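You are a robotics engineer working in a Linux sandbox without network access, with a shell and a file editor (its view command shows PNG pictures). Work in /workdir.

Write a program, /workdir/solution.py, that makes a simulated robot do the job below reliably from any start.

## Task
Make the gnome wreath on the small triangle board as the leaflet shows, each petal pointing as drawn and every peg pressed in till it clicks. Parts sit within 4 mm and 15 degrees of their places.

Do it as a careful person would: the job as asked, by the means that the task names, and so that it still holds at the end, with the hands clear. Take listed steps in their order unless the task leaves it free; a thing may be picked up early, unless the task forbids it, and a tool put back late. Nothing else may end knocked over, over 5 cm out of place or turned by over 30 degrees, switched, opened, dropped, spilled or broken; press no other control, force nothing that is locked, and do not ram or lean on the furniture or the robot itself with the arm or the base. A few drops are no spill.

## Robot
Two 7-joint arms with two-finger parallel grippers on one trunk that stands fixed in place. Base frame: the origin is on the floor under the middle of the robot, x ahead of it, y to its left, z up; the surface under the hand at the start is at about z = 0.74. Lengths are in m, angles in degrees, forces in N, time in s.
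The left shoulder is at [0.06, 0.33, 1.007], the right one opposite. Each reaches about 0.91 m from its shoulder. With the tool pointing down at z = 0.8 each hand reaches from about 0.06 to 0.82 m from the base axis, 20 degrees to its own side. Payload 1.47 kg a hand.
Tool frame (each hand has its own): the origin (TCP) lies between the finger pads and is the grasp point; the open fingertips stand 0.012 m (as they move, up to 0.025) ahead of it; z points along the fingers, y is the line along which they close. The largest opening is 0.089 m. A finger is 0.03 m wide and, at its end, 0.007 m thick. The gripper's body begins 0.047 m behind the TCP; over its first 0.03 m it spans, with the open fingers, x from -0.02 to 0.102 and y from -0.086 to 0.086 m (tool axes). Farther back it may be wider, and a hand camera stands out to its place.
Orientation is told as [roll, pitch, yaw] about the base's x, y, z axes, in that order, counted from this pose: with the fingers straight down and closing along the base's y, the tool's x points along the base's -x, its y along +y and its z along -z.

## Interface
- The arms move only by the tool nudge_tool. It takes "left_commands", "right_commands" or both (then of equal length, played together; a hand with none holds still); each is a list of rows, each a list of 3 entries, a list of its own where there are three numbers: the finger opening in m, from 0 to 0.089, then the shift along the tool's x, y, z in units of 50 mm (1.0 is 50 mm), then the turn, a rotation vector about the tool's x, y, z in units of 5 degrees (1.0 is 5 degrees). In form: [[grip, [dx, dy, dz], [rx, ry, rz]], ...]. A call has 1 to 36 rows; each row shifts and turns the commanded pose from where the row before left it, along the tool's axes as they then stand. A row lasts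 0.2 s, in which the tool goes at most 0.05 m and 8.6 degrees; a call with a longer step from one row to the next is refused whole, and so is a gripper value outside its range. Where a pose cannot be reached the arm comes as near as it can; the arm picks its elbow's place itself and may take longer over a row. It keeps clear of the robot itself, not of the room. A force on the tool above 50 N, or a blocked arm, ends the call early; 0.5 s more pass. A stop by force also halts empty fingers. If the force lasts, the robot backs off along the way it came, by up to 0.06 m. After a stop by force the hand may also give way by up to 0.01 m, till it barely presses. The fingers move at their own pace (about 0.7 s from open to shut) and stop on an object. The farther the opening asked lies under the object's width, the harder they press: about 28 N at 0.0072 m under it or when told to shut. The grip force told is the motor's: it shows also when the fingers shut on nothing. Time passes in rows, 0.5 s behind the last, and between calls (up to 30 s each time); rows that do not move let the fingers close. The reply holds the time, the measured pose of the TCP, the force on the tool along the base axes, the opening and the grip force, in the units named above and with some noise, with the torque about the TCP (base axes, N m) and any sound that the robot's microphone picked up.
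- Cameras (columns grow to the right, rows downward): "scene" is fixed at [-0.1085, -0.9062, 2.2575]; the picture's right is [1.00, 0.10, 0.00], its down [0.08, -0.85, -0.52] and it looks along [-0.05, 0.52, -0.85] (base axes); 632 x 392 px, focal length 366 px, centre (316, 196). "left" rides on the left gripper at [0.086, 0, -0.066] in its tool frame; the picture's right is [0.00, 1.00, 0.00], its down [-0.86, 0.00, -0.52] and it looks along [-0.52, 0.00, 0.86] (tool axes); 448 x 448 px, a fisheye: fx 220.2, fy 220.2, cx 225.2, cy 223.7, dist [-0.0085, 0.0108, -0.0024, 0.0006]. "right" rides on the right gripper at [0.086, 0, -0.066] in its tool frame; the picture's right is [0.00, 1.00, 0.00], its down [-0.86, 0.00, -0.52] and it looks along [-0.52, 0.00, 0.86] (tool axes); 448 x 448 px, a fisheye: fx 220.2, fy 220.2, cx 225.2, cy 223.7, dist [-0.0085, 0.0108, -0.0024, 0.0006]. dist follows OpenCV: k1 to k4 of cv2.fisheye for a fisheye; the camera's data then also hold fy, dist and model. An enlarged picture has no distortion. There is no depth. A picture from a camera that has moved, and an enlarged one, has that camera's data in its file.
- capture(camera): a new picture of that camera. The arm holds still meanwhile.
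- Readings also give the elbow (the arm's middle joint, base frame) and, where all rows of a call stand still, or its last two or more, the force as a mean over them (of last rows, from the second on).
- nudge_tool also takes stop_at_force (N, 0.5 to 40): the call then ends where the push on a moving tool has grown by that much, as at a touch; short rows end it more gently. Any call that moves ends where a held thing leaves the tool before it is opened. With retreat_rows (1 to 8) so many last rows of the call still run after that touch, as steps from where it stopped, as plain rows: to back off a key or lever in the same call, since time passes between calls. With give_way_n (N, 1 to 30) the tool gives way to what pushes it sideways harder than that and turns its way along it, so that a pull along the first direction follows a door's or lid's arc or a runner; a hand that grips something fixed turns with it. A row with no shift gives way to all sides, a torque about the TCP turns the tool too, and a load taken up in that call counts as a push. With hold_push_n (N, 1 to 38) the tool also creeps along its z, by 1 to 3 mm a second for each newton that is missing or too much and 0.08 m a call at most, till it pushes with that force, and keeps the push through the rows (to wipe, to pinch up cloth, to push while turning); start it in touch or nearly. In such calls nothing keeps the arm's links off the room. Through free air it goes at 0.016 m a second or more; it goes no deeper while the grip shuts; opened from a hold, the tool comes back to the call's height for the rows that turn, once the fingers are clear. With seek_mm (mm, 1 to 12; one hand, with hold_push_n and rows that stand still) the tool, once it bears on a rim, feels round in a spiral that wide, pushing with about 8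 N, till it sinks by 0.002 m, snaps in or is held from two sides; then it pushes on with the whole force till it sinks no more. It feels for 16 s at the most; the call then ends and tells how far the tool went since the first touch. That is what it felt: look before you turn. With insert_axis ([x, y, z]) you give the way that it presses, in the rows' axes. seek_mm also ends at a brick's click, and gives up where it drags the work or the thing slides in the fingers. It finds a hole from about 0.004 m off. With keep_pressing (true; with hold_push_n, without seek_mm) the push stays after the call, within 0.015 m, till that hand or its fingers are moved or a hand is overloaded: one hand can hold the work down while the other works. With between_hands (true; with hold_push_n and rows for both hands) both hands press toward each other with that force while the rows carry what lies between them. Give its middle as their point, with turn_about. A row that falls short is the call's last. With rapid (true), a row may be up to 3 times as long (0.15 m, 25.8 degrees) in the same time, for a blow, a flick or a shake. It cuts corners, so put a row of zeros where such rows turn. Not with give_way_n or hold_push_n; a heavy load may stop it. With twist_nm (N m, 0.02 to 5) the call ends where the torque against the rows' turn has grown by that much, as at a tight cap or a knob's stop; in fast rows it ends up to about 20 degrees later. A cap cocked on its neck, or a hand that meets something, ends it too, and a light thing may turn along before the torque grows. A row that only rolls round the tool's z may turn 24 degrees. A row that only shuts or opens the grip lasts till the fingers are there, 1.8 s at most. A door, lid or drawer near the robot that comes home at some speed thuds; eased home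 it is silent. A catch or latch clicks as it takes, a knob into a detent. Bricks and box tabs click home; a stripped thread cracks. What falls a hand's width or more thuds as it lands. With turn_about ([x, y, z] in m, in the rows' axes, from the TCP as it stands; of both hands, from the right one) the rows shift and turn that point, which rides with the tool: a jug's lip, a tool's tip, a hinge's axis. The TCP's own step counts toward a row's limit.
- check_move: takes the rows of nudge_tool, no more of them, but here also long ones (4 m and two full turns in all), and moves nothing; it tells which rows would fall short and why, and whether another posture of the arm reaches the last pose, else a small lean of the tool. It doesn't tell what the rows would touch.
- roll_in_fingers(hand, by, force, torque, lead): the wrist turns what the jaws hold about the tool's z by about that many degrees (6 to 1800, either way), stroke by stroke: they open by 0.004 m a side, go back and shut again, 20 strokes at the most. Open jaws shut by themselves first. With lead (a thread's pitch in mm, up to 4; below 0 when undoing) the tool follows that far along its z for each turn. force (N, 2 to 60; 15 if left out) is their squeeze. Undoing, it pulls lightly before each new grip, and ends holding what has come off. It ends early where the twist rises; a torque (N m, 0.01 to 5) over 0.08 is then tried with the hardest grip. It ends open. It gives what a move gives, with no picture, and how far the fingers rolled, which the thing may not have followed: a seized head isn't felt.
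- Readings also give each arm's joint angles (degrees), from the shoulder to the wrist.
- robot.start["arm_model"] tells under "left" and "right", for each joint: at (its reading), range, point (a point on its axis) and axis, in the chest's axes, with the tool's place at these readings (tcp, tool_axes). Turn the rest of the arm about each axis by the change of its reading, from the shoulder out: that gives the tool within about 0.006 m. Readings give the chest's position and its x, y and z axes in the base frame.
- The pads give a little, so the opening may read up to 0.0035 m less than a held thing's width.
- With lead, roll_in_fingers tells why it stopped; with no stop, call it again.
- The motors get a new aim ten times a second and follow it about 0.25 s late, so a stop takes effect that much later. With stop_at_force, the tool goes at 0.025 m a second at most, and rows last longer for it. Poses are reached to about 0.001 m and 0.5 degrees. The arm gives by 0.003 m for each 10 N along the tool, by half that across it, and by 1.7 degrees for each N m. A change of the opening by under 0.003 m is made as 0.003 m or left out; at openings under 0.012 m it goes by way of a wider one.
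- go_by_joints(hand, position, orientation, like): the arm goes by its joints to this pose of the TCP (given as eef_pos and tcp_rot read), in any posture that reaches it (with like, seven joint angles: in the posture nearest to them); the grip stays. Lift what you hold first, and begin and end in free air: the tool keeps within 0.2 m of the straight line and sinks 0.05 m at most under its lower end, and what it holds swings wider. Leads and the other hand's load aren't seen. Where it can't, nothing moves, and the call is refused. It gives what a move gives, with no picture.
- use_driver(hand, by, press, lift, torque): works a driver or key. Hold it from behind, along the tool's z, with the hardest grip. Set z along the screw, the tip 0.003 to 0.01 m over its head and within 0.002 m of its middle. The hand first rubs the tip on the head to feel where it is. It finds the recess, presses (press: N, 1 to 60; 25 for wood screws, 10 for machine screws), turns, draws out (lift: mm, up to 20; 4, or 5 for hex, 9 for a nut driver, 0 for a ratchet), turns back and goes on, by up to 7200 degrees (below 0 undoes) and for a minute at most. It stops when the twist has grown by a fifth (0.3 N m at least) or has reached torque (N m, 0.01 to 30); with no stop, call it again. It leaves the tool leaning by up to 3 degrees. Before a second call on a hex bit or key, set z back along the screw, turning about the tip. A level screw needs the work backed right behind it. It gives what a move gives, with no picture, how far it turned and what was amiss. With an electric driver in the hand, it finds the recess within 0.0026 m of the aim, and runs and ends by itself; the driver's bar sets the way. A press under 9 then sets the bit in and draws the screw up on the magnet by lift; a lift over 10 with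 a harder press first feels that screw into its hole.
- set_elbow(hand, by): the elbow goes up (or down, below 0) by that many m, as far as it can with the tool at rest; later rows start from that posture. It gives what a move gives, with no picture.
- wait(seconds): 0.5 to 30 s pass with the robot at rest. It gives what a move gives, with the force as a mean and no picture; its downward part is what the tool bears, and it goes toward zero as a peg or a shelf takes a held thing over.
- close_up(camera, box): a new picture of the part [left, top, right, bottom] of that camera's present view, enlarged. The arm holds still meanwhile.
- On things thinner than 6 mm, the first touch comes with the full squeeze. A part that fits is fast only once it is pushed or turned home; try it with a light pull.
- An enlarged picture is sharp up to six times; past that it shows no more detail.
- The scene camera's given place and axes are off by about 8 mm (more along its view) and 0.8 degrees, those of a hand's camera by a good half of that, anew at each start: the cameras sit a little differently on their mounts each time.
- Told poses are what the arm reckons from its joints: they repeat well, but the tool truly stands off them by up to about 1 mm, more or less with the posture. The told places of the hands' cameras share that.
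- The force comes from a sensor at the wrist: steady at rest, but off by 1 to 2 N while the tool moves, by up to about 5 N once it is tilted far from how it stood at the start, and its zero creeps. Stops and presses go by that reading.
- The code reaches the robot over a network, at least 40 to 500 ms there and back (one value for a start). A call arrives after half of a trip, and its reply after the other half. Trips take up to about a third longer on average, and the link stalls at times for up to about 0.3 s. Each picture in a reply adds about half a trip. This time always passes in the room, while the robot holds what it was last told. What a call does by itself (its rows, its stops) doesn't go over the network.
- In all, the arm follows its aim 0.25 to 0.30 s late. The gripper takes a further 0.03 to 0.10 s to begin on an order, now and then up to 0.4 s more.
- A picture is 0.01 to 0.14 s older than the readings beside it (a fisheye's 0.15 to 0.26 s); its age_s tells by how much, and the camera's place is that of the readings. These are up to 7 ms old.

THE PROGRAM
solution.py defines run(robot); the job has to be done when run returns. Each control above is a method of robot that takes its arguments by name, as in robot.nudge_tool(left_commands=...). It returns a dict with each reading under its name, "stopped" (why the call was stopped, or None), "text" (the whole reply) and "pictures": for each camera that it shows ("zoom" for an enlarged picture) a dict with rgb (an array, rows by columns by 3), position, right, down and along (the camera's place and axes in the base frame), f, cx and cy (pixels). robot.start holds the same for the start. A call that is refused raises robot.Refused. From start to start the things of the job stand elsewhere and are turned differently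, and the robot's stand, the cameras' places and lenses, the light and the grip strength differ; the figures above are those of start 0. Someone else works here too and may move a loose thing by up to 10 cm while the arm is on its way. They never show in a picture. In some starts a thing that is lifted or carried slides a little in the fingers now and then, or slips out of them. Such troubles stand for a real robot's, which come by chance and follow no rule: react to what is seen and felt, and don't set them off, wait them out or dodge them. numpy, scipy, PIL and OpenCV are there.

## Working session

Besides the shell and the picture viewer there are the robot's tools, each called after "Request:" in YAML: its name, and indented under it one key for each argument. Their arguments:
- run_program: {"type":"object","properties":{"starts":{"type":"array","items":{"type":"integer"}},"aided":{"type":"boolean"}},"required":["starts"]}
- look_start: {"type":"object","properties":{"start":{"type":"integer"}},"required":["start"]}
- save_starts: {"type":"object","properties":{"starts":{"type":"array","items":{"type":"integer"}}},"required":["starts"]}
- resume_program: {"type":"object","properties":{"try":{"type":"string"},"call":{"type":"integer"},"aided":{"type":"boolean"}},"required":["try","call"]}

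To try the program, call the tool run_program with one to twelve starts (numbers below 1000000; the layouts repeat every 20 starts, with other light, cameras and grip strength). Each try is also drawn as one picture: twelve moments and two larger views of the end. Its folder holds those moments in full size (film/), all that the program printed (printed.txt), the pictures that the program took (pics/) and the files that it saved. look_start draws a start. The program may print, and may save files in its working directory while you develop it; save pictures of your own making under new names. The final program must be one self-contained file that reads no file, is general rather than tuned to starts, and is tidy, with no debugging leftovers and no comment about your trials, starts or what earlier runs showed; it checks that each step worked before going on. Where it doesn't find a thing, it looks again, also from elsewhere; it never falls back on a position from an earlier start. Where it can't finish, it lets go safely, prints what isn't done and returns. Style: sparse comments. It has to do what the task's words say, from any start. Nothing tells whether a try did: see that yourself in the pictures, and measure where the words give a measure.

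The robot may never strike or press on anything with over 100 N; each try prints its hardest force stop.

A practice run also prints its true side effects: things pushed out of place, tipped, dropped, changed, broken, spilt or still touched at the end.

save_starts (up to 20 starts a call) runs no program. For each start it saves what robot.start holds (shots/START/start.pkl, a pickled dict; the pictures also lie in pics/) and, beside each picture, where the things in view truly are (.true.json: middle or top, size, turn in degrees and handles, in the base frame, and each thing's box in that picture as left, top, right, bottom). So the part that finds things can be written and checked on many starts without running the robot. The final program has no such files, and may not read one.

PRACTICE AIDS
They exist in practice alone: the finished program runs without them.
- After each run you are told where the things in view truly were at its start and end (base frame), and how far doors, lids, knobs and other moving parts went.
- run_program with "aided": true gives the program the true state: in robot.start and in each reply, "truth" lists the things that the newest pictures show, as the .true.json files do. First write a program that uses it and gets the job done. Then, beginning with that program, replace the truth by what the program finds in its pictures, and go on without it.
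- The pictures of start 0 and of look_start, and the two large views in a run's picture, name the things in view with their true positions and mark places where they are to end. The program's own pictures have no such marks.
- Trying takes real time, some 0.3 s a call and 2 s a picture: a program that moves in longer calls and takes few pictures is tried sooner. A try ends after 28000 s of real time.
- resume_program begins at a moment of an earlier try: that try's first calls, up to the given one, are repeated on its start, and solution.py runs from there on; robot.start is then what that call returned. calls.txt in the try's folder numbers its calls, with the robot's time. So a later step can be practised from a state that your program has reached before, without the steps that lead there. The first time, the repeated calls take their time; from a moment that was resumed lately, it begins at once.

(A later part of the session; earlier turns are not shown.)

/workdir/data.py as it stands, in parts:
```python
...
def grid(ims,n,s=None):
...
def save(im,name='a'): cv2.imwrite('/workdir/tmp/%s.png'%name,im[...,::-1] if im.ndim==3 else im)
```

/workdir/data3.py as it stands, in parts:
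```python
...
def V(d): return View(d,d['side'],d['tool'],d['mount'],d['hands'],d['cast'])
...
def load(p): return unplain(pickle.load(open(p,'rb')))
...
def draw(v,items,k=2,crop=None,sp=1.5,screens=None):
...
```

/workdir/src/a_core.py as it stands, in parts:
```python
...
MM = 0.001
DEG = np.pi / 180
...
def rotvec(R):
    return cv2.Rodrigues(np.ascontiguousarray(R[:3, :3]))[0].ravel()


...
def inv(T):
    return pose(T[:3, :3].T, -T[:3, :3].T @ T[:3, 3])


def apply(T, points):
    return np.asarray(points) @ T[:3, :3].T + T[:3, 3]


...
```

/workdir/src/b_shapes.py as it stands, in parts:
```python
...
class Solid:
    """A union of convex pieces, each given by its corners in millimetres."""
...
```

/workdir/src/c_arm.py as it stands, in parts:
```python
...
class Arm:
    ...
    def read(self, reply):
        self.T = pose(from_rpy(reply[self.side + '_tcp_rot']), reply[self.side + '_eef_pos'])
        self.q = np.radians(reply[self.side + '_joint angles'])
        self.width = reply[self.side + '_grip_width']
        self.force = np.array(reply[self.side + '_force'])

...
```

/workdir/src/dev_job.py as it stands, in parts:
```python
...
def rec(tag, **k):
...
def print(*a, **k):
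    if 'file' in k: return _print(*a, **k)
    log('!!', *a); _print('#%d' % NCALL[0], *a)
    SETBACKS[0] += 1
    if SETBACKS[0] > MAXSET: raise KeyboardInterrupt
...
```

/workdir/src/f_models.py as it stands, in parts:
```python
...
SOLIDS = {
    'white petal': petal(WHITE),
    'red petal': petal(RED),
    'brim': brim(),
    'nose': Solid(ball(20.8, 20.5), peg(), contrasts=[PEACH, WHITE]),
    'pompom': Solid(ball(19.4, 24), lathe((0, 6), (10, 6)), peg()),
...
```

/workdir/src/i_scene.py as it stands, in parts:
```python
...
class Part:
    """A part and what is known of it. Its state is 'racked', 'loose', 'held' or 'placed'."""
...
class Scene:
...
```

```bash
cd /workdir && cat src/l_job* src/dev_log.py src/dev_job.py; cat mk.sh lg.sh ed.py data.py data3.py data4.py
```

```text
# ---------------------------------------------------------------- the job

class Job:
    def __init__(self, robot):
        self.hands = Hands(robot)
        self.scene = None
        self.doubts = []
        self.done = []

    # ---- moving about

    def travel(self, arm, goal, rest=0):
        """Goes up, across and down to the goal."""
        level = self.scene.headroom(np.linspace(arm.aim[:3, 3], goal[:3, 3], 12))
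        stops = [arm.aim] + [shift(Z * max(level - T[2, 3], 0)) @ T for T in (arm.aim, goal)] + [goal]
        legs = [arm.path(start, end) for start, end in zip(stops, stops[1:]) if not np.allclose(start, end, atol=1e-4)]
        if not arm.play(sum(legs, []) + [goal] * rest):
            raise Setback(f"the {arm.side} hand didn't get where it was sent")

    def make_way(self, arm):
        if not arm.is_at(arm.rest):
            self.travel(arm, arm.rest)
        arm.park()

    def feel_in(self, arm, goal, last):
        """Goes to the goal, the last stretch by touch."""
        arm.move(shift(unit(arm.aim[:3, 3] - goal[:3, 3]) * last) @ goal, step=0.025)
        if not arm.move(goal, step=0.005, stop_at_force=8) and not arm.is_at(goal, 4 * MM, 4 * DEG):
            raise Setback(f'the {arm.side} hand met something on its way in')

    # ---- finding things

    def get_bearings(self):
        board = find_board(self.hands)
        views, boards = [], []
        for arm in self.hands:
            arm.other.park()
            slanted, upright = slanted_views(arm, board[:3, 3]), scan_side(arm, board)
            boards.append(calibrate(arm, slanted + upright, board))
            views += upright
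        self.scene = Scene(pose(boards[0][:3, :3], np.mean(boards, axis=0)[:3, 3]))
        self.take_stock(views)

    def take_stock(self, views):
        scene = self.scene
        scene.parts = [part for part in scene.parts if part.state == 'placed']
        scene.check_holders(views)
        self.doubts = scene.search(views, apply(scene.kit, [0.07, 0, 0]), np.array([0.29, 0.56]), scene.wanting())

    def survey(self):
        views = []
        for arm in self.hands:
            self.make_way(arm.other)
            self.make_way(arm)
            views += scan_side(arm, self.scene.kit)
        self.take_stock(views)

    def circle(self, spot, radius):
        arm = self.hands.left if spot[1] > 0 else self.hands.right
        self.make_way(arm.other)
        level = self.scene.headroom(spot[None])
        self.travel(arm, arm.upright(np.r_[spot[:2], level], arm.sign * (290 if arm.q[6] > 0 else 10) * DEG))
        return arm.circle(spot, radius, level)

    def look_for(self, kind, spot, radius=0.1):
        self.doubts = self.scene.search(self.circle(spot, radius), spot, radius * np.ones(2), [kind])[:1] + self.doubts

    def find(self, kind):
        """Looks closely where such a part may be, else at the whole table again."""
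        for k, (doubted, spot) in enumerate(self.doubts):
            if doubted == kind:
                del self.doubts[:k + 1]
                return self.look_for(kind, spot)
        self.survey()

    def examine(self, part):
        views = self.circle(part.middle, part.solid.radius + 0.03)
        fit, sure = self.scene.refit(part.kind, [part.T], views, part)
        if sure:
            part.T, part.examined = fit.T, True
        else:
            self.scene.parts.remove(part)
            self.look_for(part.kind, part.middle, 0.14)

    def locate_board(self, views):
        scene = self.scene
        screens = [(part.solid, part.T) for part in scene.parts if part.state != 'held']
        fit = track(BOARD, scene.board, views, screens, (8, 5, 3, 2), LEVEL)
        scene.move_board(fit.T)

    # ---- handling parts

    def fetch(self, planner):
        parts = [part for part in self.scene.parts if part.kind == planner.kind and part.state != 'placed']
        if not parts:
            return self.find(planner.kind)
        choice = planner.pick(parts)[1]
        if choice is None:
            raise Setback(f'no grasp fits a {planner.kind}')
        part, arm, grasp, tool = choice
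        if part.state == 'loose' and not part.examined:
            return self.examine(part)
        self.pick(part, arm, grasp, inv(part.T) @ tool)

    def pick(self, part, arm, grasp, G):
        self.make_way(arm.other)
        if abs(arm.q[2]) > 60 * DEG:
            self.make_way(arm)
        part.misses.append(grasp.G)
        arm.opening = grasp.opening
        self.travel(arm, part.T @ G @ shift(-0.07 * Z), rest=2)
        self.last_look(arm, part)
        part.examined = False
        self.feel_in(arm, part.T @ G, 0.03)
        self.grip(arm, part, grasp)
        arm.move(shift(0.02 * Z) @ arm.aim, step=0.005, stop_at_force=15)
        arm.move(shift(0.06 * Z) @ arm.aim, step=0.025)

    def last_look(self, arm, part):
        view, things = arm.look(part.middle, part.solid.radius + 0.02), self.scene.things(part.middle, 0.1, part)
        fit = track(part.solid, part.T, [view], things, freedom=LEVEL)
        if fit.score < 0.25:
            part.state, part.examined = 'loose', False
            raise Setback(f"the {part.kind} isn't where it was")
        part.T = fit.T

    def grip(self, arm, part, grasp):
        arm.set_opening(0)
        if not max(grasp.width - 9 * MM, MM) < arm.width < grasp.width + 5 * MM:
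            arm.set_opening(grasp.opening)
            if part.state != 'held':
                part.state = 'loose'
            raise Setback(f"the fingers didn't close on the {part.kind} as meant")
        arm.part, arm.grasp = part, grasp
        part.state, part.examined = 'held', False
        part.misses.pop()

    def let_go(self, arm):
        arm.part = None
        arm.set_opening(max(arm.width + 13 * MM, 16 * MM))
        arm.back_off(0.06)

    def show(self, holder):
        """The other hand's pictures of the held part from three sides, in the holder's frame."""
        looker, solid = holder.other, holder.part.solid
        shown = [pose(tool_rotation(holder.sign * yaw * DEG, -holder.sign * 55 * DEG * X), MEETING) for yaw in (20, 90, 160)]
        shown = shown[::-1] if holder.q[6] > -20 * DEG else shown
        self.travel(holder, shown[0])
        looker.opening = FULL_OPEN
        self.travel(looker, looker.facing(apply(shown[0], 0.025 * Z), looker.sign * 90 * DEG, 0.17 + solid.radius,
                                          15 * DEG, -looker.sign * 60 * DEG * X), rest=2)
        views = []
        for T in shown:
            if not holder.is_at(T):
                holder.move(T, rest=2)
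            views.append(looker.look(apply(holder.T @ inv(holder.grasp.G), solid.middle), solid.radius + 0.025).relative_to(holder.T))
        self.make_way(looker)
        return views

    def inspect(self, holder):
        """Measures how the part sits in the fingers."""
        part, views = holder.part, self.show(holder)
        fit = best_fit(part.solid, [turn @ inv(holder.grasp.G) for turn in turned(Y, (0, -12, 12), 0.018 * Z)], views, [])
        part.examined = True
        self.adopt(holder, fit)

    def adopt(self, holder, fit):
        if fit.score > 0.3:
            holder.grasp = holder.grasp._replace(G=inv(fit.T))

    def hand_over(self, giver, grasp, T):
        taker, part = giver.other, giver.part
        self.travel(giver, T @ giver.grasp.G, rest=1)
        part.T = giver.T @ inv(giver.grasp.G)
        part.misses.append(grasp.G)
        taker.opening = grasp.opening
        self.travel(taker, part.T @ grasp.G @ shift(-0.17 * Z))
        taker.move(part.T @ grasp.G @ shift(-0.07 * Z), rest=2)
        self.take_look(taker, part)
        try:
            self.feel_in(taker, part.T @ grasp.G, 0.03)
            self.grip(taker, part, grasp)
        except Setback:
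            part.examined = False
            taker.back_off(0.17)
            raise
        self.let_go(giver)
        giver.back_off(0.1)

    def take_look(self, taker, part):
        pass

    def press(self, arm, place, tool):
        scene, part = self.scene, arm.part
        G = inv(scene.board) @ tool
        views = []
        for aside in (0.05, 0):
            self.travel(arm, shift(0.11 * Z) @ scene.board @ G @ shift(aside * Y), rest=2) if aside else arm.move(shift(0.11 * Z) @ scene.board @ G, rest=2)
            views.append(arm.look(apply(scene.board, place[:3, 3] / 2), 0.16))
        self.locate_board(views)
        goal = scene.board @ G
        part.examined = False
        self.feel_in(arm, shift((PEG + 3 * MM) * Z) @ goal, 0.025)
        clicks, down = self.hands.clicks, (-goal[2, :3]).tolist()
        arm.play([arm.aim] * 3, hold_push_n=28, seek_mm=5, insert_axis=down)
        if self.hands.clicks == clicks and arm.T[2, 3] < goal[2, 3] + 7 * MM:
            arm.play([arm.aim] * 3, hold_push_n=38, seek_mm=1, insert_axis=down)
        if self.hands.clicks == clicks:
            raise Setback(f"the {part.kind} didn't click in")
        part.state, part.T = 'placed', goal @ inv(arm.grasp.G)
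        self.let_go(arm)

    def advance(self, kind, place):
        """Takes the next action toward filling this place; tells whether it is filled."""
        planner = Planner(self.hands, self.scene, kind, place)
        holder = next((arm for arm in self.hands if arm.part), None)
        if holder is None:
            self.fetch(planner)
        elif not holder.part.examined:
            self.inspect(holder)
        else:
            cost, tool = planner.seating(holder, holder.grasp)
            if cost <= planner.regrasping(holder, holder.grasp) and tool is not None:
                self.press(holder, place, tool)
                return True
            choice = planner.hand_over(holder)[1]
            if choice is None:
                raise Setback(f'the other hand finds no grasp of the {kind}')
            self.hand_over(holder, *choice)
        return False

    def recover(self):
        for arm in self.hands:
            part = arm.part
            if part and arm.width < MM:
                arm.part = None
                self.scene.parts.remove(part)
                self.doubts.insert(0, (part.kind, np.r_[arm.T[:2, 3], self.scene.table + 0.02]))
        for arm in sorted(self.hands, key=lambda arm: arm.part is not None):
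            if arm.T[2, 3] < self.scene.table + 0.12:
                arm.move(shift(0.08 * Z) @ arm.aim, step=0.02) if arm.part else arm.back_off(0.06)

    def fill(self, kind, place):
        for _ in range(30):
            try:
                if self.advance(kind, place):
                    return True
            except Setback as setback:
                print(f'{setback}; trying again')
                self.recover()
        return False

    def build(self):
        self.get_bearings()
        for kind, places in STEPS:
            places = list(places)
            while places:
                loose = [part for part in self.scene.parts if part.state == 'loose']
                gaps = [min([0.03] + [self.scene.gap_to(part, [(kind, place)]) for part in loose]) for place in places]
                if not self.fill(kind, places.pop(int(np.argmax(gaps)))):
                    return
        for arm in self.hands:
            self.make_way(arm)


def run(robot):
    Job(robot).build()


import pickle, time
LOG = open('log.txt', 'w')
def log(*a):
    print(*a, file=LOG, flush=True)
_call = Hands.call
NCALL = [0]
def _logged(self, control, **k):
    t0 = time.time()
    r = _call(self, control, **k)
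    NCALL[0] += 1
    side = k.get('hand') or k.get('camera') or ('left' if 'left_commands' in k else 'right')
    extra = {a: v for a, v in r.items() if not any(a.endswith(e) for e in ('_eef_pos', '_tcp_rot', '_force', '_torque', '_grip_width', '_joint angles', '_elbow', 'mean force')) and a not in ('text', 't', 'pictures', 'truth', 'chest position', 'chest axes', 'stopped') and 'allow' not in a}
    opts = {a: v for a, v in k.items() if not a.endswith('commands') and a not in ('hand', 'camera', 'position', 'orientation', 'like')}
    if control == 'check_move':
        log('   #%d check' % NCALL[0], side[0], r['text'][:300].replace('\n', ' | '))
    elif control == 'close_up':
        log('   #%d pic' % NCALL[0], side[0], '%.1fs' % (time.time() - t0))
    else:
        log('   #%d' % NCALL[0], r.get('t'), control[:5], side[0], len(k.get(side + '_commands', [])), opts or '', r.get(side + '_eef_pos'), r.get(side + '_tcp_rot'), 'F', r.get(side + '_force'), 'w', r.get(side + '_grip_width'),
            'q', [int(v) for v in r.get(side + '_joint angles', [])], 'e', r.get(side + '_elbow', [0] * 3)[2], extra or '', 'STOP ' + str(r['stopped']) if r.get('stopped') else '', 'SHORT' if 'out of reach' in r['text'] else '', '%.1fs' % (time.time() - t0))
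    return r
Hands.call = _logged
def dump(name, obj):
    def plain(o):
        if isinstance(o, View):
            return dict(view=True, rgb=o.rgb, f=o.f, cx=o.centre[0] + .5, cy=o.centre[1] + .5, side=o.side, tool=o.tool, mount=inv(o.tool) @ o.T, hands=o.hands, cast=o.cast)
        if isinstance(o, dict): return {k: plain(v) for k, v in o.items()}
        if isinstance(o, (list, tuple)): return [plain(v) for v in o]
        return o
    pickle.dump(plain(obj), open(name + '.pkl', 'wb'))


import traceback
REC = open('rec.pkl', 'wb')
def rec(tag, **k):
    def plain(o):
        if isinstance(o, View):
            return dict(view=True, png=cv2.imencode('.png', o.rgb)[1], f=o.f, cx=o.centre[0] + .5, cy=o.centre[1] + .5, side=o.side, tool=o.tool, mount=inv(o.tool) @ o.T, hands=o.hands, cast=o.cast)
        if isinstance(o, Part): return dict(kind=o.kind, T=o.T, state=o.state)
        if isinstance(o, Scene): return dict(kit=o.kit, board=o.board, parts=plain(o.parts), leaflet=[(s.corners, T) for s, T in o.leaflet], clutter=o.clutter)
        if isinstance(o, Grasp): return o._asdict()
        if isinstance(o, dict): return {k: plain(v) for k, v in o.items()}
        if isinstance(o, (list, tuple)): return [plain(v) for v in o]
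        return o
    pickle.dump(dict(tag=tag, call=NCALL[0], **plain(k)), REC); REC.flush()
def gname(g): return 'p%d w%d/%d at%s z%s' % (g.passes, g.width*1000, g.opening*1000, np.round((g.G[:3,3]+g.G[:3,2]*fingertip(g.width))*1000).astype(int).tolist(), np.round(g.G[:3,2],1).tolist())
def delta(A, B, at=0 * Z):
    return '%s mm %s deg' % (np.round((apply(B, at) - apply(A, at)) / MM, 1).tolist(), np.round(rotvec(B[:3, :3] @ A[:3, :3].T) / DEG).astype(int).tolist())
SEEN = []
_look = Arm.look
def look(self, *a):
    v = _look(self, *a); SEEN.append(v); del SEEN[:-60]; return v
Arm.look = look
LASTFIT = [None]
_track = track
def track(*a, **k):
    LASTFIT[0] = _track(*a, **k); return LASTFIT[0]
_print = print
def print(*a, **k):
    if 'file' in k: return _print(*a, **k)
    log('!!', *a); _print('#%d' % NCALL[0], *a)
    SETBACKS[0] += 1
    if SETBACKS[0] > MAXSET: raise KeyboardInterrupt
SETBACKS = [0]; MAXSET = 8
def hook(name, before=None, after=None):
    f = getattr(Job, name)
    def g(self, *a, **k):
        state = before(self, *a, **k) if before else None
        try:
            return f(self, *a, **k)
        finally:
            if after: after(self, state, *a, **k)
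    setattr(Job, name, g)
hook('take_stock', None, lambda j, s, views: (rec('stock', views=views, scene=j.scene), log('STOCK', sum(p.state == 'racked' for p in j.scene.parts), len(j.scene.parts), j.scene.wanting(), j.scene.board[:3, 3].round(4), [(k, q.round(2).tolist()) for k, q in j.doubts[:3]])))
hook('fill', lambda j, kind, place: log('=== FILL', kind, (place[:3, 3] / MM).round().tolist()))
hook('examine', lambda j, p: p.T, lambda j, T, p: (rec('examine', views=SEEN[-5:], part=p, before=T, scene=j.scene), log('EXAMINE', p.kind, p.middle.round(3), p.examined, delta(T, p.T))))
hook('look_for', lambda j, *a: len(j.scene.parts), lambda j, n, kind, spot, *a: (rec('lookfor', views=SEEN[-5:], kind=kind, spot=spot, scene=j.scene), log('LOOKFOR', kind, spot.round(3), len(j.scene.parts) - n)))
hook('pick', lambda j, p, arm, g, G: log('PICK', p.kind, p.state, p.middle.round(3), arm.side, gname(g), 'tilt %d skew %d' % (tilt(p.T @ G) / DEG, angle(G[:3, 2], g.G[:3, 2]) / DEG)))
hook('last_look', lambda j, arm, p: p.T, lambda j, T, arm, p: (rec('last', views=SEEN[-1:], part=p, before=T, scene=j.scene), log('LAST %.2f' % LASTFIT[0].score, delta(T, LASTFIT[0].T))))
hook('adopt', lambda j, h, fit: (rec('inspect', views=SEEN[-3:], kind=h.part.kind, grasp=h.grasp, fit=fit.T, width=h.width), log('INSPECT %.2f w%.1f' % (fit.score, h.width / MM), delta(inv(h.grasp.G), fit.T))))
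hook('hand_over', lambda j, giver, g, T: log('HANDOVER from', giver.side, gname(g), 'tilts %d %d' % (tilt(T @ giver.grasp.G) / DEG, tilt(T @ g.G) / DEG)))
hook('take_look', lambda j, taker, p: rec('take', views=[taker.look(p.middle, p.solid.radius + 0.02)], part=p, width=taker.other.width))
hook('locate_board', lambda j, v: j.scene.board, lambda j, T, v: (rec('board', views=v, before=T, scene=j.scene), log('BOARD %.2f' % LASTFIT[0].score, delta(T, j.scene.board))))
hook('press', lambda j, arm, place, tool: log('PRESS', arm.side, 'tilt %d' % (tilt(tool) / DEG), 'goal', tool[:3, 3].round(4)))
_run = run
def run(robot):
    try:
        _run(robot)
    except KeyboardInterrupt:
        _print('too many setbacks')
    except Exception:
        log(traceback.format_exc()); _print(traceback.format_exc()[-500:])
./build.sh a_core b_shapes c_arm d_camera e_track f_models g_scan h_setup i_scene j_grasps k_plan l_job "$@"
#!/bin/bash
# usage: lg.sh run start [from to]  : events, or calls in a range
f=/workdir/runs/$1_start$2/log.txt
if [ -z "$3" ]; then grep -v "^   #" $f | cut -c1-170
else awk -v a=$3 -v b=$4 '/^   #/{n=substr($1,2)+0} n>=a&&n<=b' $f | grep -v " pic " | sed -e 's/nudge //' -e 's/^   //' -e 's/, /,/g' -e "s/'//g" -e 's/ [0-9.]*s$//' | cut -c1-${W:-260}; fi
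def sub(p,*pairs):
    p='/workdir/src/%s.py'%p;s=open(p).read()
    for a,b in zip(pairs[::2],pairs[1::2]):
        if isinstance(a,tuple): i=s.index(a[0]);j=s.index(a[1],i) if a[1] else len(s);s=s[:i]+b+s[j:]
        else:
            assert s.count(a)==1,(p,a,s.count(a));s=s.replace(a,b)
    open(p,'w').write(s)
import pickle,glob,json,sys,numpy as np,cv2
def load_src(*names, g=None):
    g = g if g is not None else {}
    for n in names: exec(compile(open('/workdir/src/%s.py'%n).read(),n,'exec'),g)
    return g
def path(s):
    return glob.glob('/workdir/runs/01[0-2]_start%d/data.pkl'%s)[0]
def raw(s): return pickle.load(open(path(s),'rb'))
def grid(ims,n,s=None):
    out=[]
    for i in ims:
        if s:
            k=s/max(i.shape[:2]);i=cv2.resize(i,None,fx=k,fy=k,interpolation=cv2.INTER_AREA if k<1 else cv2.INTER_CUBIC)
            o=np.zeros((s,s,3),np.uint8);o[:i.shape[0],:i.shape[1]]=i[:s,:s];i=o
        out.append(i)
    while len(out)%n: out.append(out[0]*0)
    return np.vstack([np.hstack(out[i:i+n]) for i in range(0,len(out),n)])
def save(im,name='a'): cv2.imwrite('/workdir/tmp/%s.png'%name,im[...,::-1] if im.ndim==3 else im)
from data import *
import time
load_src('a_core','b_shapes','c_arm','d_camera','e_track','f_models','g_scan','h_setup','i_scene',g=globals())
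S3=[1,2,4,9,10,13,15,18,19]
def V(d): return View(d,d['side'],d['tool'],d['mount'],d['hands'],d['cast'])
def unplain(o):
    if isinstance(o,dict): return V(o) if o.get('view') is True else {k:unplain(v) for k,v in o.items()}
    if isinstance(o,list): return [unplain(v) for v in o]
    return o
def load(p): return unplain(pickle.load(open(p,'rb')))
def d3(s): return load('/workdir/runs/015_start%d/data.pkl'%s)
def show(P,lo,hi,tab,cell=.001):
    n=np.ceil((hi-lo)/cell).astype(int)+2;im=np.zeros((n[1],n[0],3),np.uint8)
    col=cv2.applyColorMap(np.clip((P[:,2]-tab)/.085*235+20,0,255).astype(np.uint8)[None],cv2.COLORMAP_TURBO)[0,:,::-1]
    u=((P[:,:2]-lo)/cell+.5).astype(int)
    for a in(0,1):
        for b in(0,1): im[u[:,1]+a,u[:,0]+b]=col
    return im
def draw(v,items,k=2,crop=None,sp=1.5,screens=None):
    im=cv2.resize(np.clip(255*(v.rgb/255.)**0.8,0,255).astype(np.uint8),None,fx=k,fy=k,interpolation=cv2.INTER_CUBIC)
    for it in items:
        solid,T=it[:2]
        p,n,_=solid.outline(apply(inv(T),v.eye),sp*MM);p=apply(T,p)
        if screens is not None: p=p[in_sight(v,p+n@T[:3,:3].T*MM,screens)]
        for u in np.clip((v.project(p)+.5)*k-.5,-1e4,1e4): cv2.circle(im,(int(u[0]*16),int(u[1]*16)),12,it[2] if len(it)>2 else (0,255,0),-1,cv2.LINE_AA,4)
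    if crop:
        solid,T=items[0][:2];c=apply(T,solid.middle);u=v.project(c)*k;r=int(k*np.linalg.norm(v.project(c+crop*np.array(across(unit(c-v.eye))))-v.project(c),axis=1).mean())
        r=min(max(r,20),900);im=cv2.getRectSubPix(im,(2*r,2*r),(float(u[0]),float(u[1])))
    return im
def truth(s): return json.load(open(glob.glob('/workdir/shots/%d/pics/*scene*.true.json'%s)[0]))['things']
from data import *
import time
exec(open('/workdir/data3.py').read().replace("'i_scene',","'i_scene','j_grasps','k_plan',"))
class FakeRobot:
    def __init__(s,start): s.start=start
def hands(s): return Hands(FakeRobot(pickle.load(open('/workdir/shots/%d/start.pkl'%s,'rb'))))
def gname(g): return 'p%d w%d/%d at%s z%s'%(g.passes,g.width*1000,g.opening*1000,np.round((g.G[:3,3]+g.G[:3,2]*fingertip(g.width))*1000).astype(int).tolist(),np.round(g.G[:3,2],1).tolist())
```

```bash
cd /workdir && cat > data5.py <<'EOF'
exec(open('/workdir/data4.py').read())
def _un(o):
    if isinstance(o,dict):
        if o.get('view') is True:
            o=dict(o); o['rgb']=cv2.imdecode(o['png'],-1); return V(o)
        return {k:_un(v) for k,v in o.items()}
    if isinstance(o,list): return [_un(v) for v in o]
    return o
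def recs(run,s,tags=None):
    f=open('/workdir/runs/%s_start%d/rec.pkl'%(run,s),'rb');out=[]
    while True:
        try: r=pickle.load(f)
        except EOFError: break
        except Exception as e: print(e);break
        if tags is None or r['tag'] in tags: out.append(_un(r))
    return out
def scene_of(d):
    s=Scene(d['kit']);s.board=d['board'];s.clutter=d['clutter']
    s.leaflet=[(Solid(c/MM),T) for c,T in d['leaflet']]
    s.parts=[Part(p['kind'],p['T'],p['state']) for p in d['parts']]
    return s
def delta(A, B, at=0 * Z):
    return '%s mm %s deg' % (np.round((apply(B, at) - apply(A, at)) / MM, 1).tolist(), np.round(rotvec(B[:3, :3] @ A[:3, :3].T) / DEG).astype(int).tolist())
EOF
ls runs | tail -8; ls runs/016_start0 ; ./lg.sh 016 0 | head -70
```

```text
015_start19
015_start2
015_start4
015_start9
016_start0
016_start1
016_start19
016_start4
calls.txt
film
film.png
log.txt
pics
printed.txt
rec.pkl
solution.py
STOCK 17 20 [] [ 0.4899 -0.0031  0.7618] [('white petal', [0.52, 0.52, 0.76]), ('white petal', [0.6, 0.46, 0.77]), ('white petal', [0.45, 0.52, 0.77])]
=== FILL white petal [0.0, -146.0, 0.0]
EXAMINE white petal [ 0.342 -0.216  0.77 ] True [0.2, 0.1, -1.0] mm [-2, 0, 0] deg
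PICK white petal loose [ 0.342 -0.216  0.77 ] right p1 w11/27 at[51, -10, 34] z[0.2, -1.0, 0.1] tilt 28 skew 0
LAST 0.66 [0.3, -0.4, -0.0] mm [0, 0, 0] deg
INSPECT 0.61 w4.0 [0.1, -0.3, 1.1] mm [0, 1, -1] deg
HANDOVER from right p0 w17/33 at[-2, 0, 6] z[0.3, 0.0, -0.9] tilts 52 52
INSPECT 0.65 w12.7 [-0.2, 0.4, 1.5] mm [0, 1, 0] deg
PRESS left tilt 19 goal [ 0.4904 -0.1389  0.7935]
BOARD 0.61 [0.6, 2.6, -0.0] mm [0, 0, 0] deg
=== FILL white petal [44.0, -134.0, 0.0]
PICK white petal racked [ 0.409 -0.302  0.782] right p0 w17/33 at[-5, 0, 6] z[0.0, 0.0, -1.0] tilt 0 skew 0
LAST 0.73 [-0.1, -0.1, -0.0] mm [0, 0, 0] deg
INSPECT 0.63 w13.7 [0.6, 0.9, -1.3] mm [3, 1, 1] deg
PRESS right tilt 3 goal [ 0.5317 -0.1304  0.7914]
BOARD 0.86 [-1.0, -0.6, -0.0] mm [0, 0, 0] deg
=== FILL white petal [-44.0, -134.0, 0.0]
PICK white petal racked [ 0.463 -0.302  0.782] right p0 w17/33 at[-5, 0, 6] z[0.0, 0.0, -1.0] tilt 0 skew 0
LAST 0.72 [-0.0, 0.0, -0.0] mm [0, 0, 0] deg
INSPECT 0.62 w13.7 [0.5, -0.2, -2.7] mm [-1, -1, 0] deg
PRESS right tilt 1 goal [ 0.4457 -0.1316  0.7902]
BOARD 0.82 [-0.4, 0.2, -0.0] mm [0, 0, 0] deg
=== FILL white petal [88.0, -121.0, 0.0]
PICK white petal racked [ 0.571 -0.302  0.782] right p0 w17/33 at[-5, 0, 6] z[0.0, 0.0, -1.0] tilt 0 skew 0
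LAST 0.76 [-0.3, 0.5, -0.0] mm [0, 0, 0] deg
INSPECT 0.64 w12.7 [-0.1, -0.6, -2.8] mm [0, 1, -1] deg
PRESS right tilt 0 goal [ 0.5775 -0.1172  0.79  ]
BOARD 0.74 [0.1, -0.1, -0.0] mm [0, 0, 0] deg
=== FILL white petal [-88.0, -121.0, 0.0]
PICK white petal racked [ 0.436 -0.409  0.782] right p0 w17/33 at[-5, 0, 6] z[0.0, 0.0, -1.0] tilt 0 skew 0
LAST 0.74 [-0.4, -0.1, -0.0] mm [0, 0, 0] deg
INSPECT 0.63 w13.1 [0.1, 0.5, -3.5] mm [0, 1, 1] deg
PRESS right tilt 1 goal [ 0.4009 -0.1174  0.7893]
BOARD 0.83 [0.5, -0.6, -0.0] mm [0, 0, 0] deg
=== FILL white petal [22.0, -94.0, 0.0]
PICK white petal racked [ 0.598 -0.409  0.782] right p0 w17/33 at[-5, 0, 6] z[0.0, 0.0, -1.0] tilt 0 skew 0
LAST 0.74 [-0.3, 0.3, -0.0] mm [0, 0, 0] deg
INSPECT 0.63 w14.1 [1.1, 0.0, -1.3] mm [2, 0, 0] deg
PRESS right tilt 2 goal [ 0.5106 -0.0923  0.7915]
BOARD 0.81 [-0.6, 0.2, -0.0] mm [0, 0, 0] deg
=== FILL white petal [-22.0, -94.0, 0.0]
PICK white petal racked [ 0.517 -0.302  0.782] right p0 w17/33 at[-5, 0, 6] z[0.0, 0.0, -1.0] tilt 0 skew 0
LAST 0.75 [-0.2, 0.0, -0.0] mm [0, 0, 0] deg
INSPECT 0.63 w12.7 [-0.5, 0.4, -2.7] mm [1, -1, 0] deg
PRESS right tilt 1 goal [ 0.4661 -0.0907  0.7902]
BOARD 0.82 [-0.1, -0.3, -0.0] mm [0, 0, 0] deg
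=== FILL white petal [66.0, -81.0, 0.0]
PICK white petal racked [ 0.49  -0.409  0.782] right p0 w17/33 at[-5, 0, 6] z[0.0, 0.0, -1.0] tilt 0 skew 0
LAST 0.73 [-0.3, -0.2, -0.0] mm [0, 0, 0] deg
INSPECT 0.60 w13.1 [0.2, -0.6, -2.9] mm [-1, 0, 0] deg
PRESS right tilt 1 goal [ 0.5558 -0.0784  0.7899]
BOARD 0.68 [-0.4, -0.2, -0.0] mm [0, 0, 0] deg
=== FILL white petal [-66.0, -81.0, 0.0]
PICK white petal racked [ 0.544 -0.409  0.782] right p0 w17/33 at[-5, 0, 6] z[0.0, 0.0, -1.0] tilt 0 skew 0
LAST 0.73 [-0.1, 0.1, -0.0] mm [0, 0, 0] deg
INSPECT 0.64 w14.1 [1.0, 0.8, -1.5] mm [3, 0, 1] deg
PRESS right tilt 3 goal [ 0.4199 -0.0795  0.7912]
BOARD 0.82 [0.3, 0.2, -0.0] mm [0, 0, 0] deg
=== FILL brim [0.0, 0.0, 0.0]
PICK brim racked [0.545 0.268 0.775] left p0 w31/47 at[0, 0, 11] z[0.0, 0.0, -1.0] tilt 0 skew 0
LAST 0.70 [-0.5, 0.1, -0.0] mm [0, 0, 0] deg
!! the fingers didn't close on the brim as meant; trying again
EXAMINE brim [0.546 0.267 0.786] True [1.5, -1.5, 35.0] mm [-178, 0, 0] deg
PICK brim loose [0.546 0.267 0.786] left p1 w31/47 at[0, 0, 24] z[0.0, 0.0, 1.0] tilt 1 skew 0
LAST 0.66 [0.4, 0.2, -0.0] mm [0, 0, 0] deg
!! the fingers didn't close on the brim as meant; trying again
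EXAMINE brim [0.545 0.266 0.786] True [-1.2, -0.2, 0.1] mm [-1, 0, 0] deg
PICK brim loose [0.545 0.266 0.786] left p1 w31/47 at[0, 0, 24] z[0.0, 0.0, 1.0] tilt 16 skew 16
LAST 0.79 [1.4, -0.6, 0.0] mm [0, 0, 0] deg
!! the fingers didn't close on the brim as meant; trying again
```

```bash
cd /workdir && export OMP_NUM_THREADS=1 OPENBLAS_NUM_THREADS=1 && cat > t3.py <<'EOF'
exec(open('data5.py').read())
ims=[]
for s in (0,1):
    R=recs('016',s,['inspect'])
    print(s,[(r['call'],r['kind'][:5],round(r['width']*1000,1)) for r in R])
    sel=[R[0],R[-1]] if s==0 else [R[1],R[-1]]
    for r in sel:
        for v in r['views']:
            ims.append(draw(v,[(SOLIDS[r['kind']],inv(r['grasp']['G']),(255,0,0)),(SOLIDS[r['kind']],r['fit'])],k=2,sp=3))
save(grid(ims,3,480))
EOF
timeout 200 python t3.py
```

```text
0 [(130, 'white', 4.0), (149, 'white', 12.7), (177, 'white', 13.7), (203, 'white', 13.7), (231, 'white', 12.7), (257, 'white', 13.1), (284, 'white', 14.1), (310, 'white', 12.7), (336, 'white', 13.1), (362, 'white', 14.1)]
1 [(119, 'white', 14.4), (145, 'white', 12.7), (171, 'white', 14.4), (197, 'white', 12.7), (223, 'white', 12.7), (249, 'white', 13.9), (275, 'white', 12.7), (301, 'white', 12.7), (334, 'white', 14.4)]
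```

View /workdir/tmp/a.png

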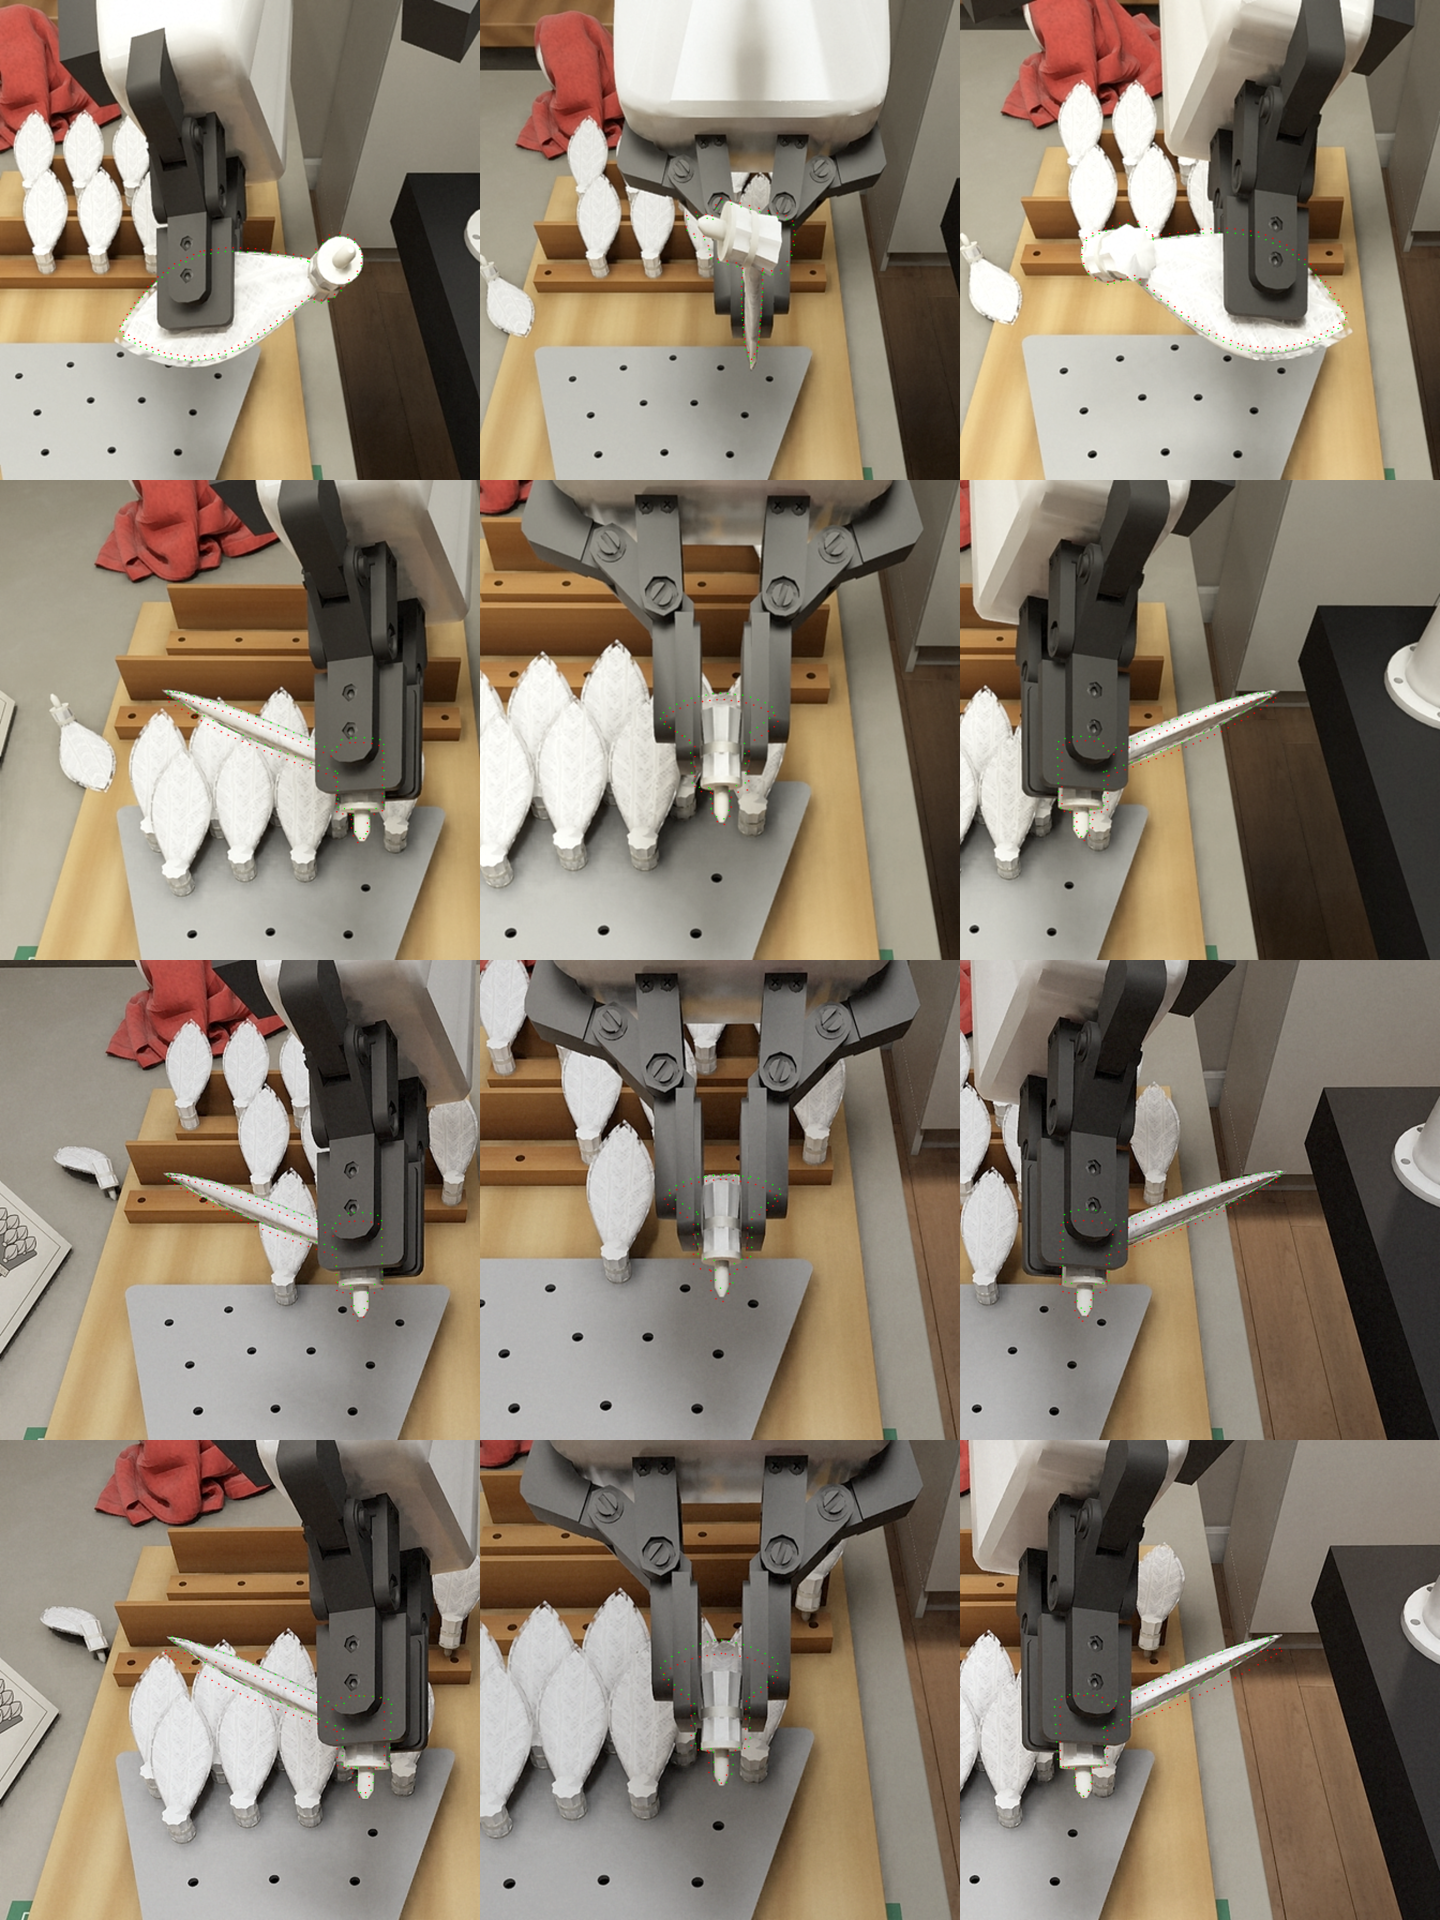

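```bash
cd /workdir && export OMP_NUM_THREADS=1 OPENBLAS_NUM_THREADS=1 && cat > t3.py <<'EOF'
exec(open('data5.py').read())
ims=[]
for s in (0,1,4,19):
    R=recs('016',s,['inspect'])
    print(s,[(r['call'],r['kind'][:5],round(r['width']*1000,1)) for r in R if r['kind']=='brim'])
    sel=[r for r in R if r['kind']=='brim'][:2]
    for r in sel:
        for v in r['views']:
            ims.append(draw(v,[(SOLIDS[r['kind']],inv(r['grasp']['G']),(255,0,0)),(SOLIDS[r['kind']],r['fit'])],k=2,sp=3))
if ims: save(grid(ims[:9],3,480))
EOF
timeout 200 python t3.py; for s in 1 4; do ./lg.sh 016 $s | grep -A22 "FILL brim" | cut -c1-130; done
```

```text
0 []
1 []
4 [(480, 'brim', 19.5), (498, 'brim', 19.5), (518, 'brim', 20.8), (537, 'brim', 19.5)]
19 []
=== FILL brim [0.0, 0.0, 0.0]
EXAMINE brim [0.678 0.283 0.762] True [0.2, -0.1, 1.0] mm [1, 1, 0] deg
PICK brim loose [0.678 0.283 0.762] left p1 w35/51 at[0, -7, 18] z[-0.0, -1.0, 0.0] tilt 7 skew 0
LAST 0.72 [-0.4, 0.0, 0.0] mm [0, 0, 0] deg
!! the fingers didn't close on the brim as meant; trying again
EXAMINE brim [0.681 0.283 0.762] True [3.0, -0.6, 0.0] mm [0, -1, 0] deg
PICK brim loose [0.681 0.283 0.762] left p1 w35/51 at[0, -7, 18] z[-0.0, -1.0, 0.0] tilt 6 skew 0
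LAST 0.77 [0.8, 0.2, -0.0] mm [0, 0, 0] deg
!! the fingers didn't close on the brim as meant; trying again
EXAMINE brim [0.679 0.285 0.768] True [-11.4, 6.7, 19.5] mm [-37, -82, 5] deg
PICK brim loose [0.679 0.285 0.768] left p1 w31/47 at[0, 0, 24] z[0.0, 0.0, 1.0] tilt 6 skew 0
LAST 0.72 [-0.5, -0.6, 0.0] mm [0, 0, 0] deg
!! the fingers didn't close on the brim as meant; trying again
EXAMINE brim [0.686 0.281 0.761] True [16.8, -8.4, -20.2] mm [37, 83, -4] deg
PICK brim loose [0.686 0.281 0.761] left p1 w35/51 at[0, -7, 18] z[-0.0, -1.0, 0.0] tilt 7 skew 0
LAST 0.77 [0.5, -0.2, -0.0] mm [0, 0, 0] deg
!! the fingers didn't close on the brim as meant; trying again
EXAMINE brim [0.685 0.283 0.767] True [-11.4, 7.2, 19.4] mm [-37, -84, 4] deg
PICK brim loose [0.685 0.283 0.767] left p1 w31/47 at[0, 0, 24] z[0.0, 0.0, 1.0] tilt 5 skew 0
LAST 0.78 [0.5, 0.5, 0.0] mm [0, 0, 0] deg
!! the fingers didn't close on the brim as meant; trying again
EXAMINE brim [0.692 0.278 0.761] True [15.8, -10.2, -19.7] mm [37, 83, -4] deg
PICK brim loose [0.692 0.278 0.761] left p1 w35/51 at[0, -7, 18] z[-0.0, -1.0, 0.0] tilt 6 skew 0
=== FILL brim [0.0, 0.0, 0.0]
PICK brim racked [0.445 0.268 0.775] left p0 w31/47 at[0, 0, 11] z[0.0, 0.0, -1.0] tilt 0 skew 0
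LAST 0.64 [1.2, -1.2, -0.0] mm [0, 0, 0] deg
!! the fingers didn't close on the brim as meant; trying again
EXAMINE brim [0.443 0.266 0.786] True [-2.8, -0.3, 34.5] mm [-179, 0, 0] deg
PICK brim loose [0.443 0.266 0.786] left p1 w31/47 at[0, 0, 24] z[0.0, 0.0, 1.0] tilt 0 skew 0
LAST 0.69 [1.1, -0.6, -0.0] mm [0, 0, 0] deg
!! the fingers didn't close on the brim as meant; trying again
EXAMINE brim [0.443 0.265 0.786] True [-1.1, -0.9, 0.1] mm [1, 0, 0] deg
PICK brim loose [0.443 0.265 0.786] left p1 w31/47 at[0, 0, 24] z[0.0, 0.0, 1.0] tilt 17 skew 16
LAST 0.74 [-0.5, 0.5, 0.0] mm [0, 0, 0] deg
!! the fingers didn't close on the brim as meant; trying again
EXAMINE brim [0.443 0.266 0.786] True [0.3, 0.3, -0.0] mm [-1, 0, 0] deg
PICK brim loose [0.443 0.266 0.786] left p1 w31/47 at[0, 0, 24] z[0.0, 0.0, 1.0] tilt 0 skew 0
LAST 0.67 [0.5, -0.5, -0.0] mm [0, 0, 0] deg
!! the fingers didn't close on the brim as meant; trying again
EXAMINE brim [0.443 0.264 0.786] True [-0.6, -1.3, -0.1] mm [0, 0, 0] deg
PICK brim loose [0.443 0.264 0.786] left p1 w31/47 at[-3, 0, 24] z[-0.4, 0.0, 0.9] tilt 25 skew 0
LAST 0.61 [2.5, -0.2, -0.0] mm [0, 0, 0] deg
!! the fingers didn't close on the brim as meant; trying again
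EXAMINE brim [0.442 0.263 0.786] True [-3.3, -0.8, -0.4] mm [0, 0, 0] deg
PICK brim loose [0.442 0.263 0.786] left p1 w31/47 at[3, 0, 24] z[0.4, -0.0, 0.9] tilt 29 skew 16
LAST 0.62 [1.2, 1.7, 0.0] mm [0, 0, 0] deg
```

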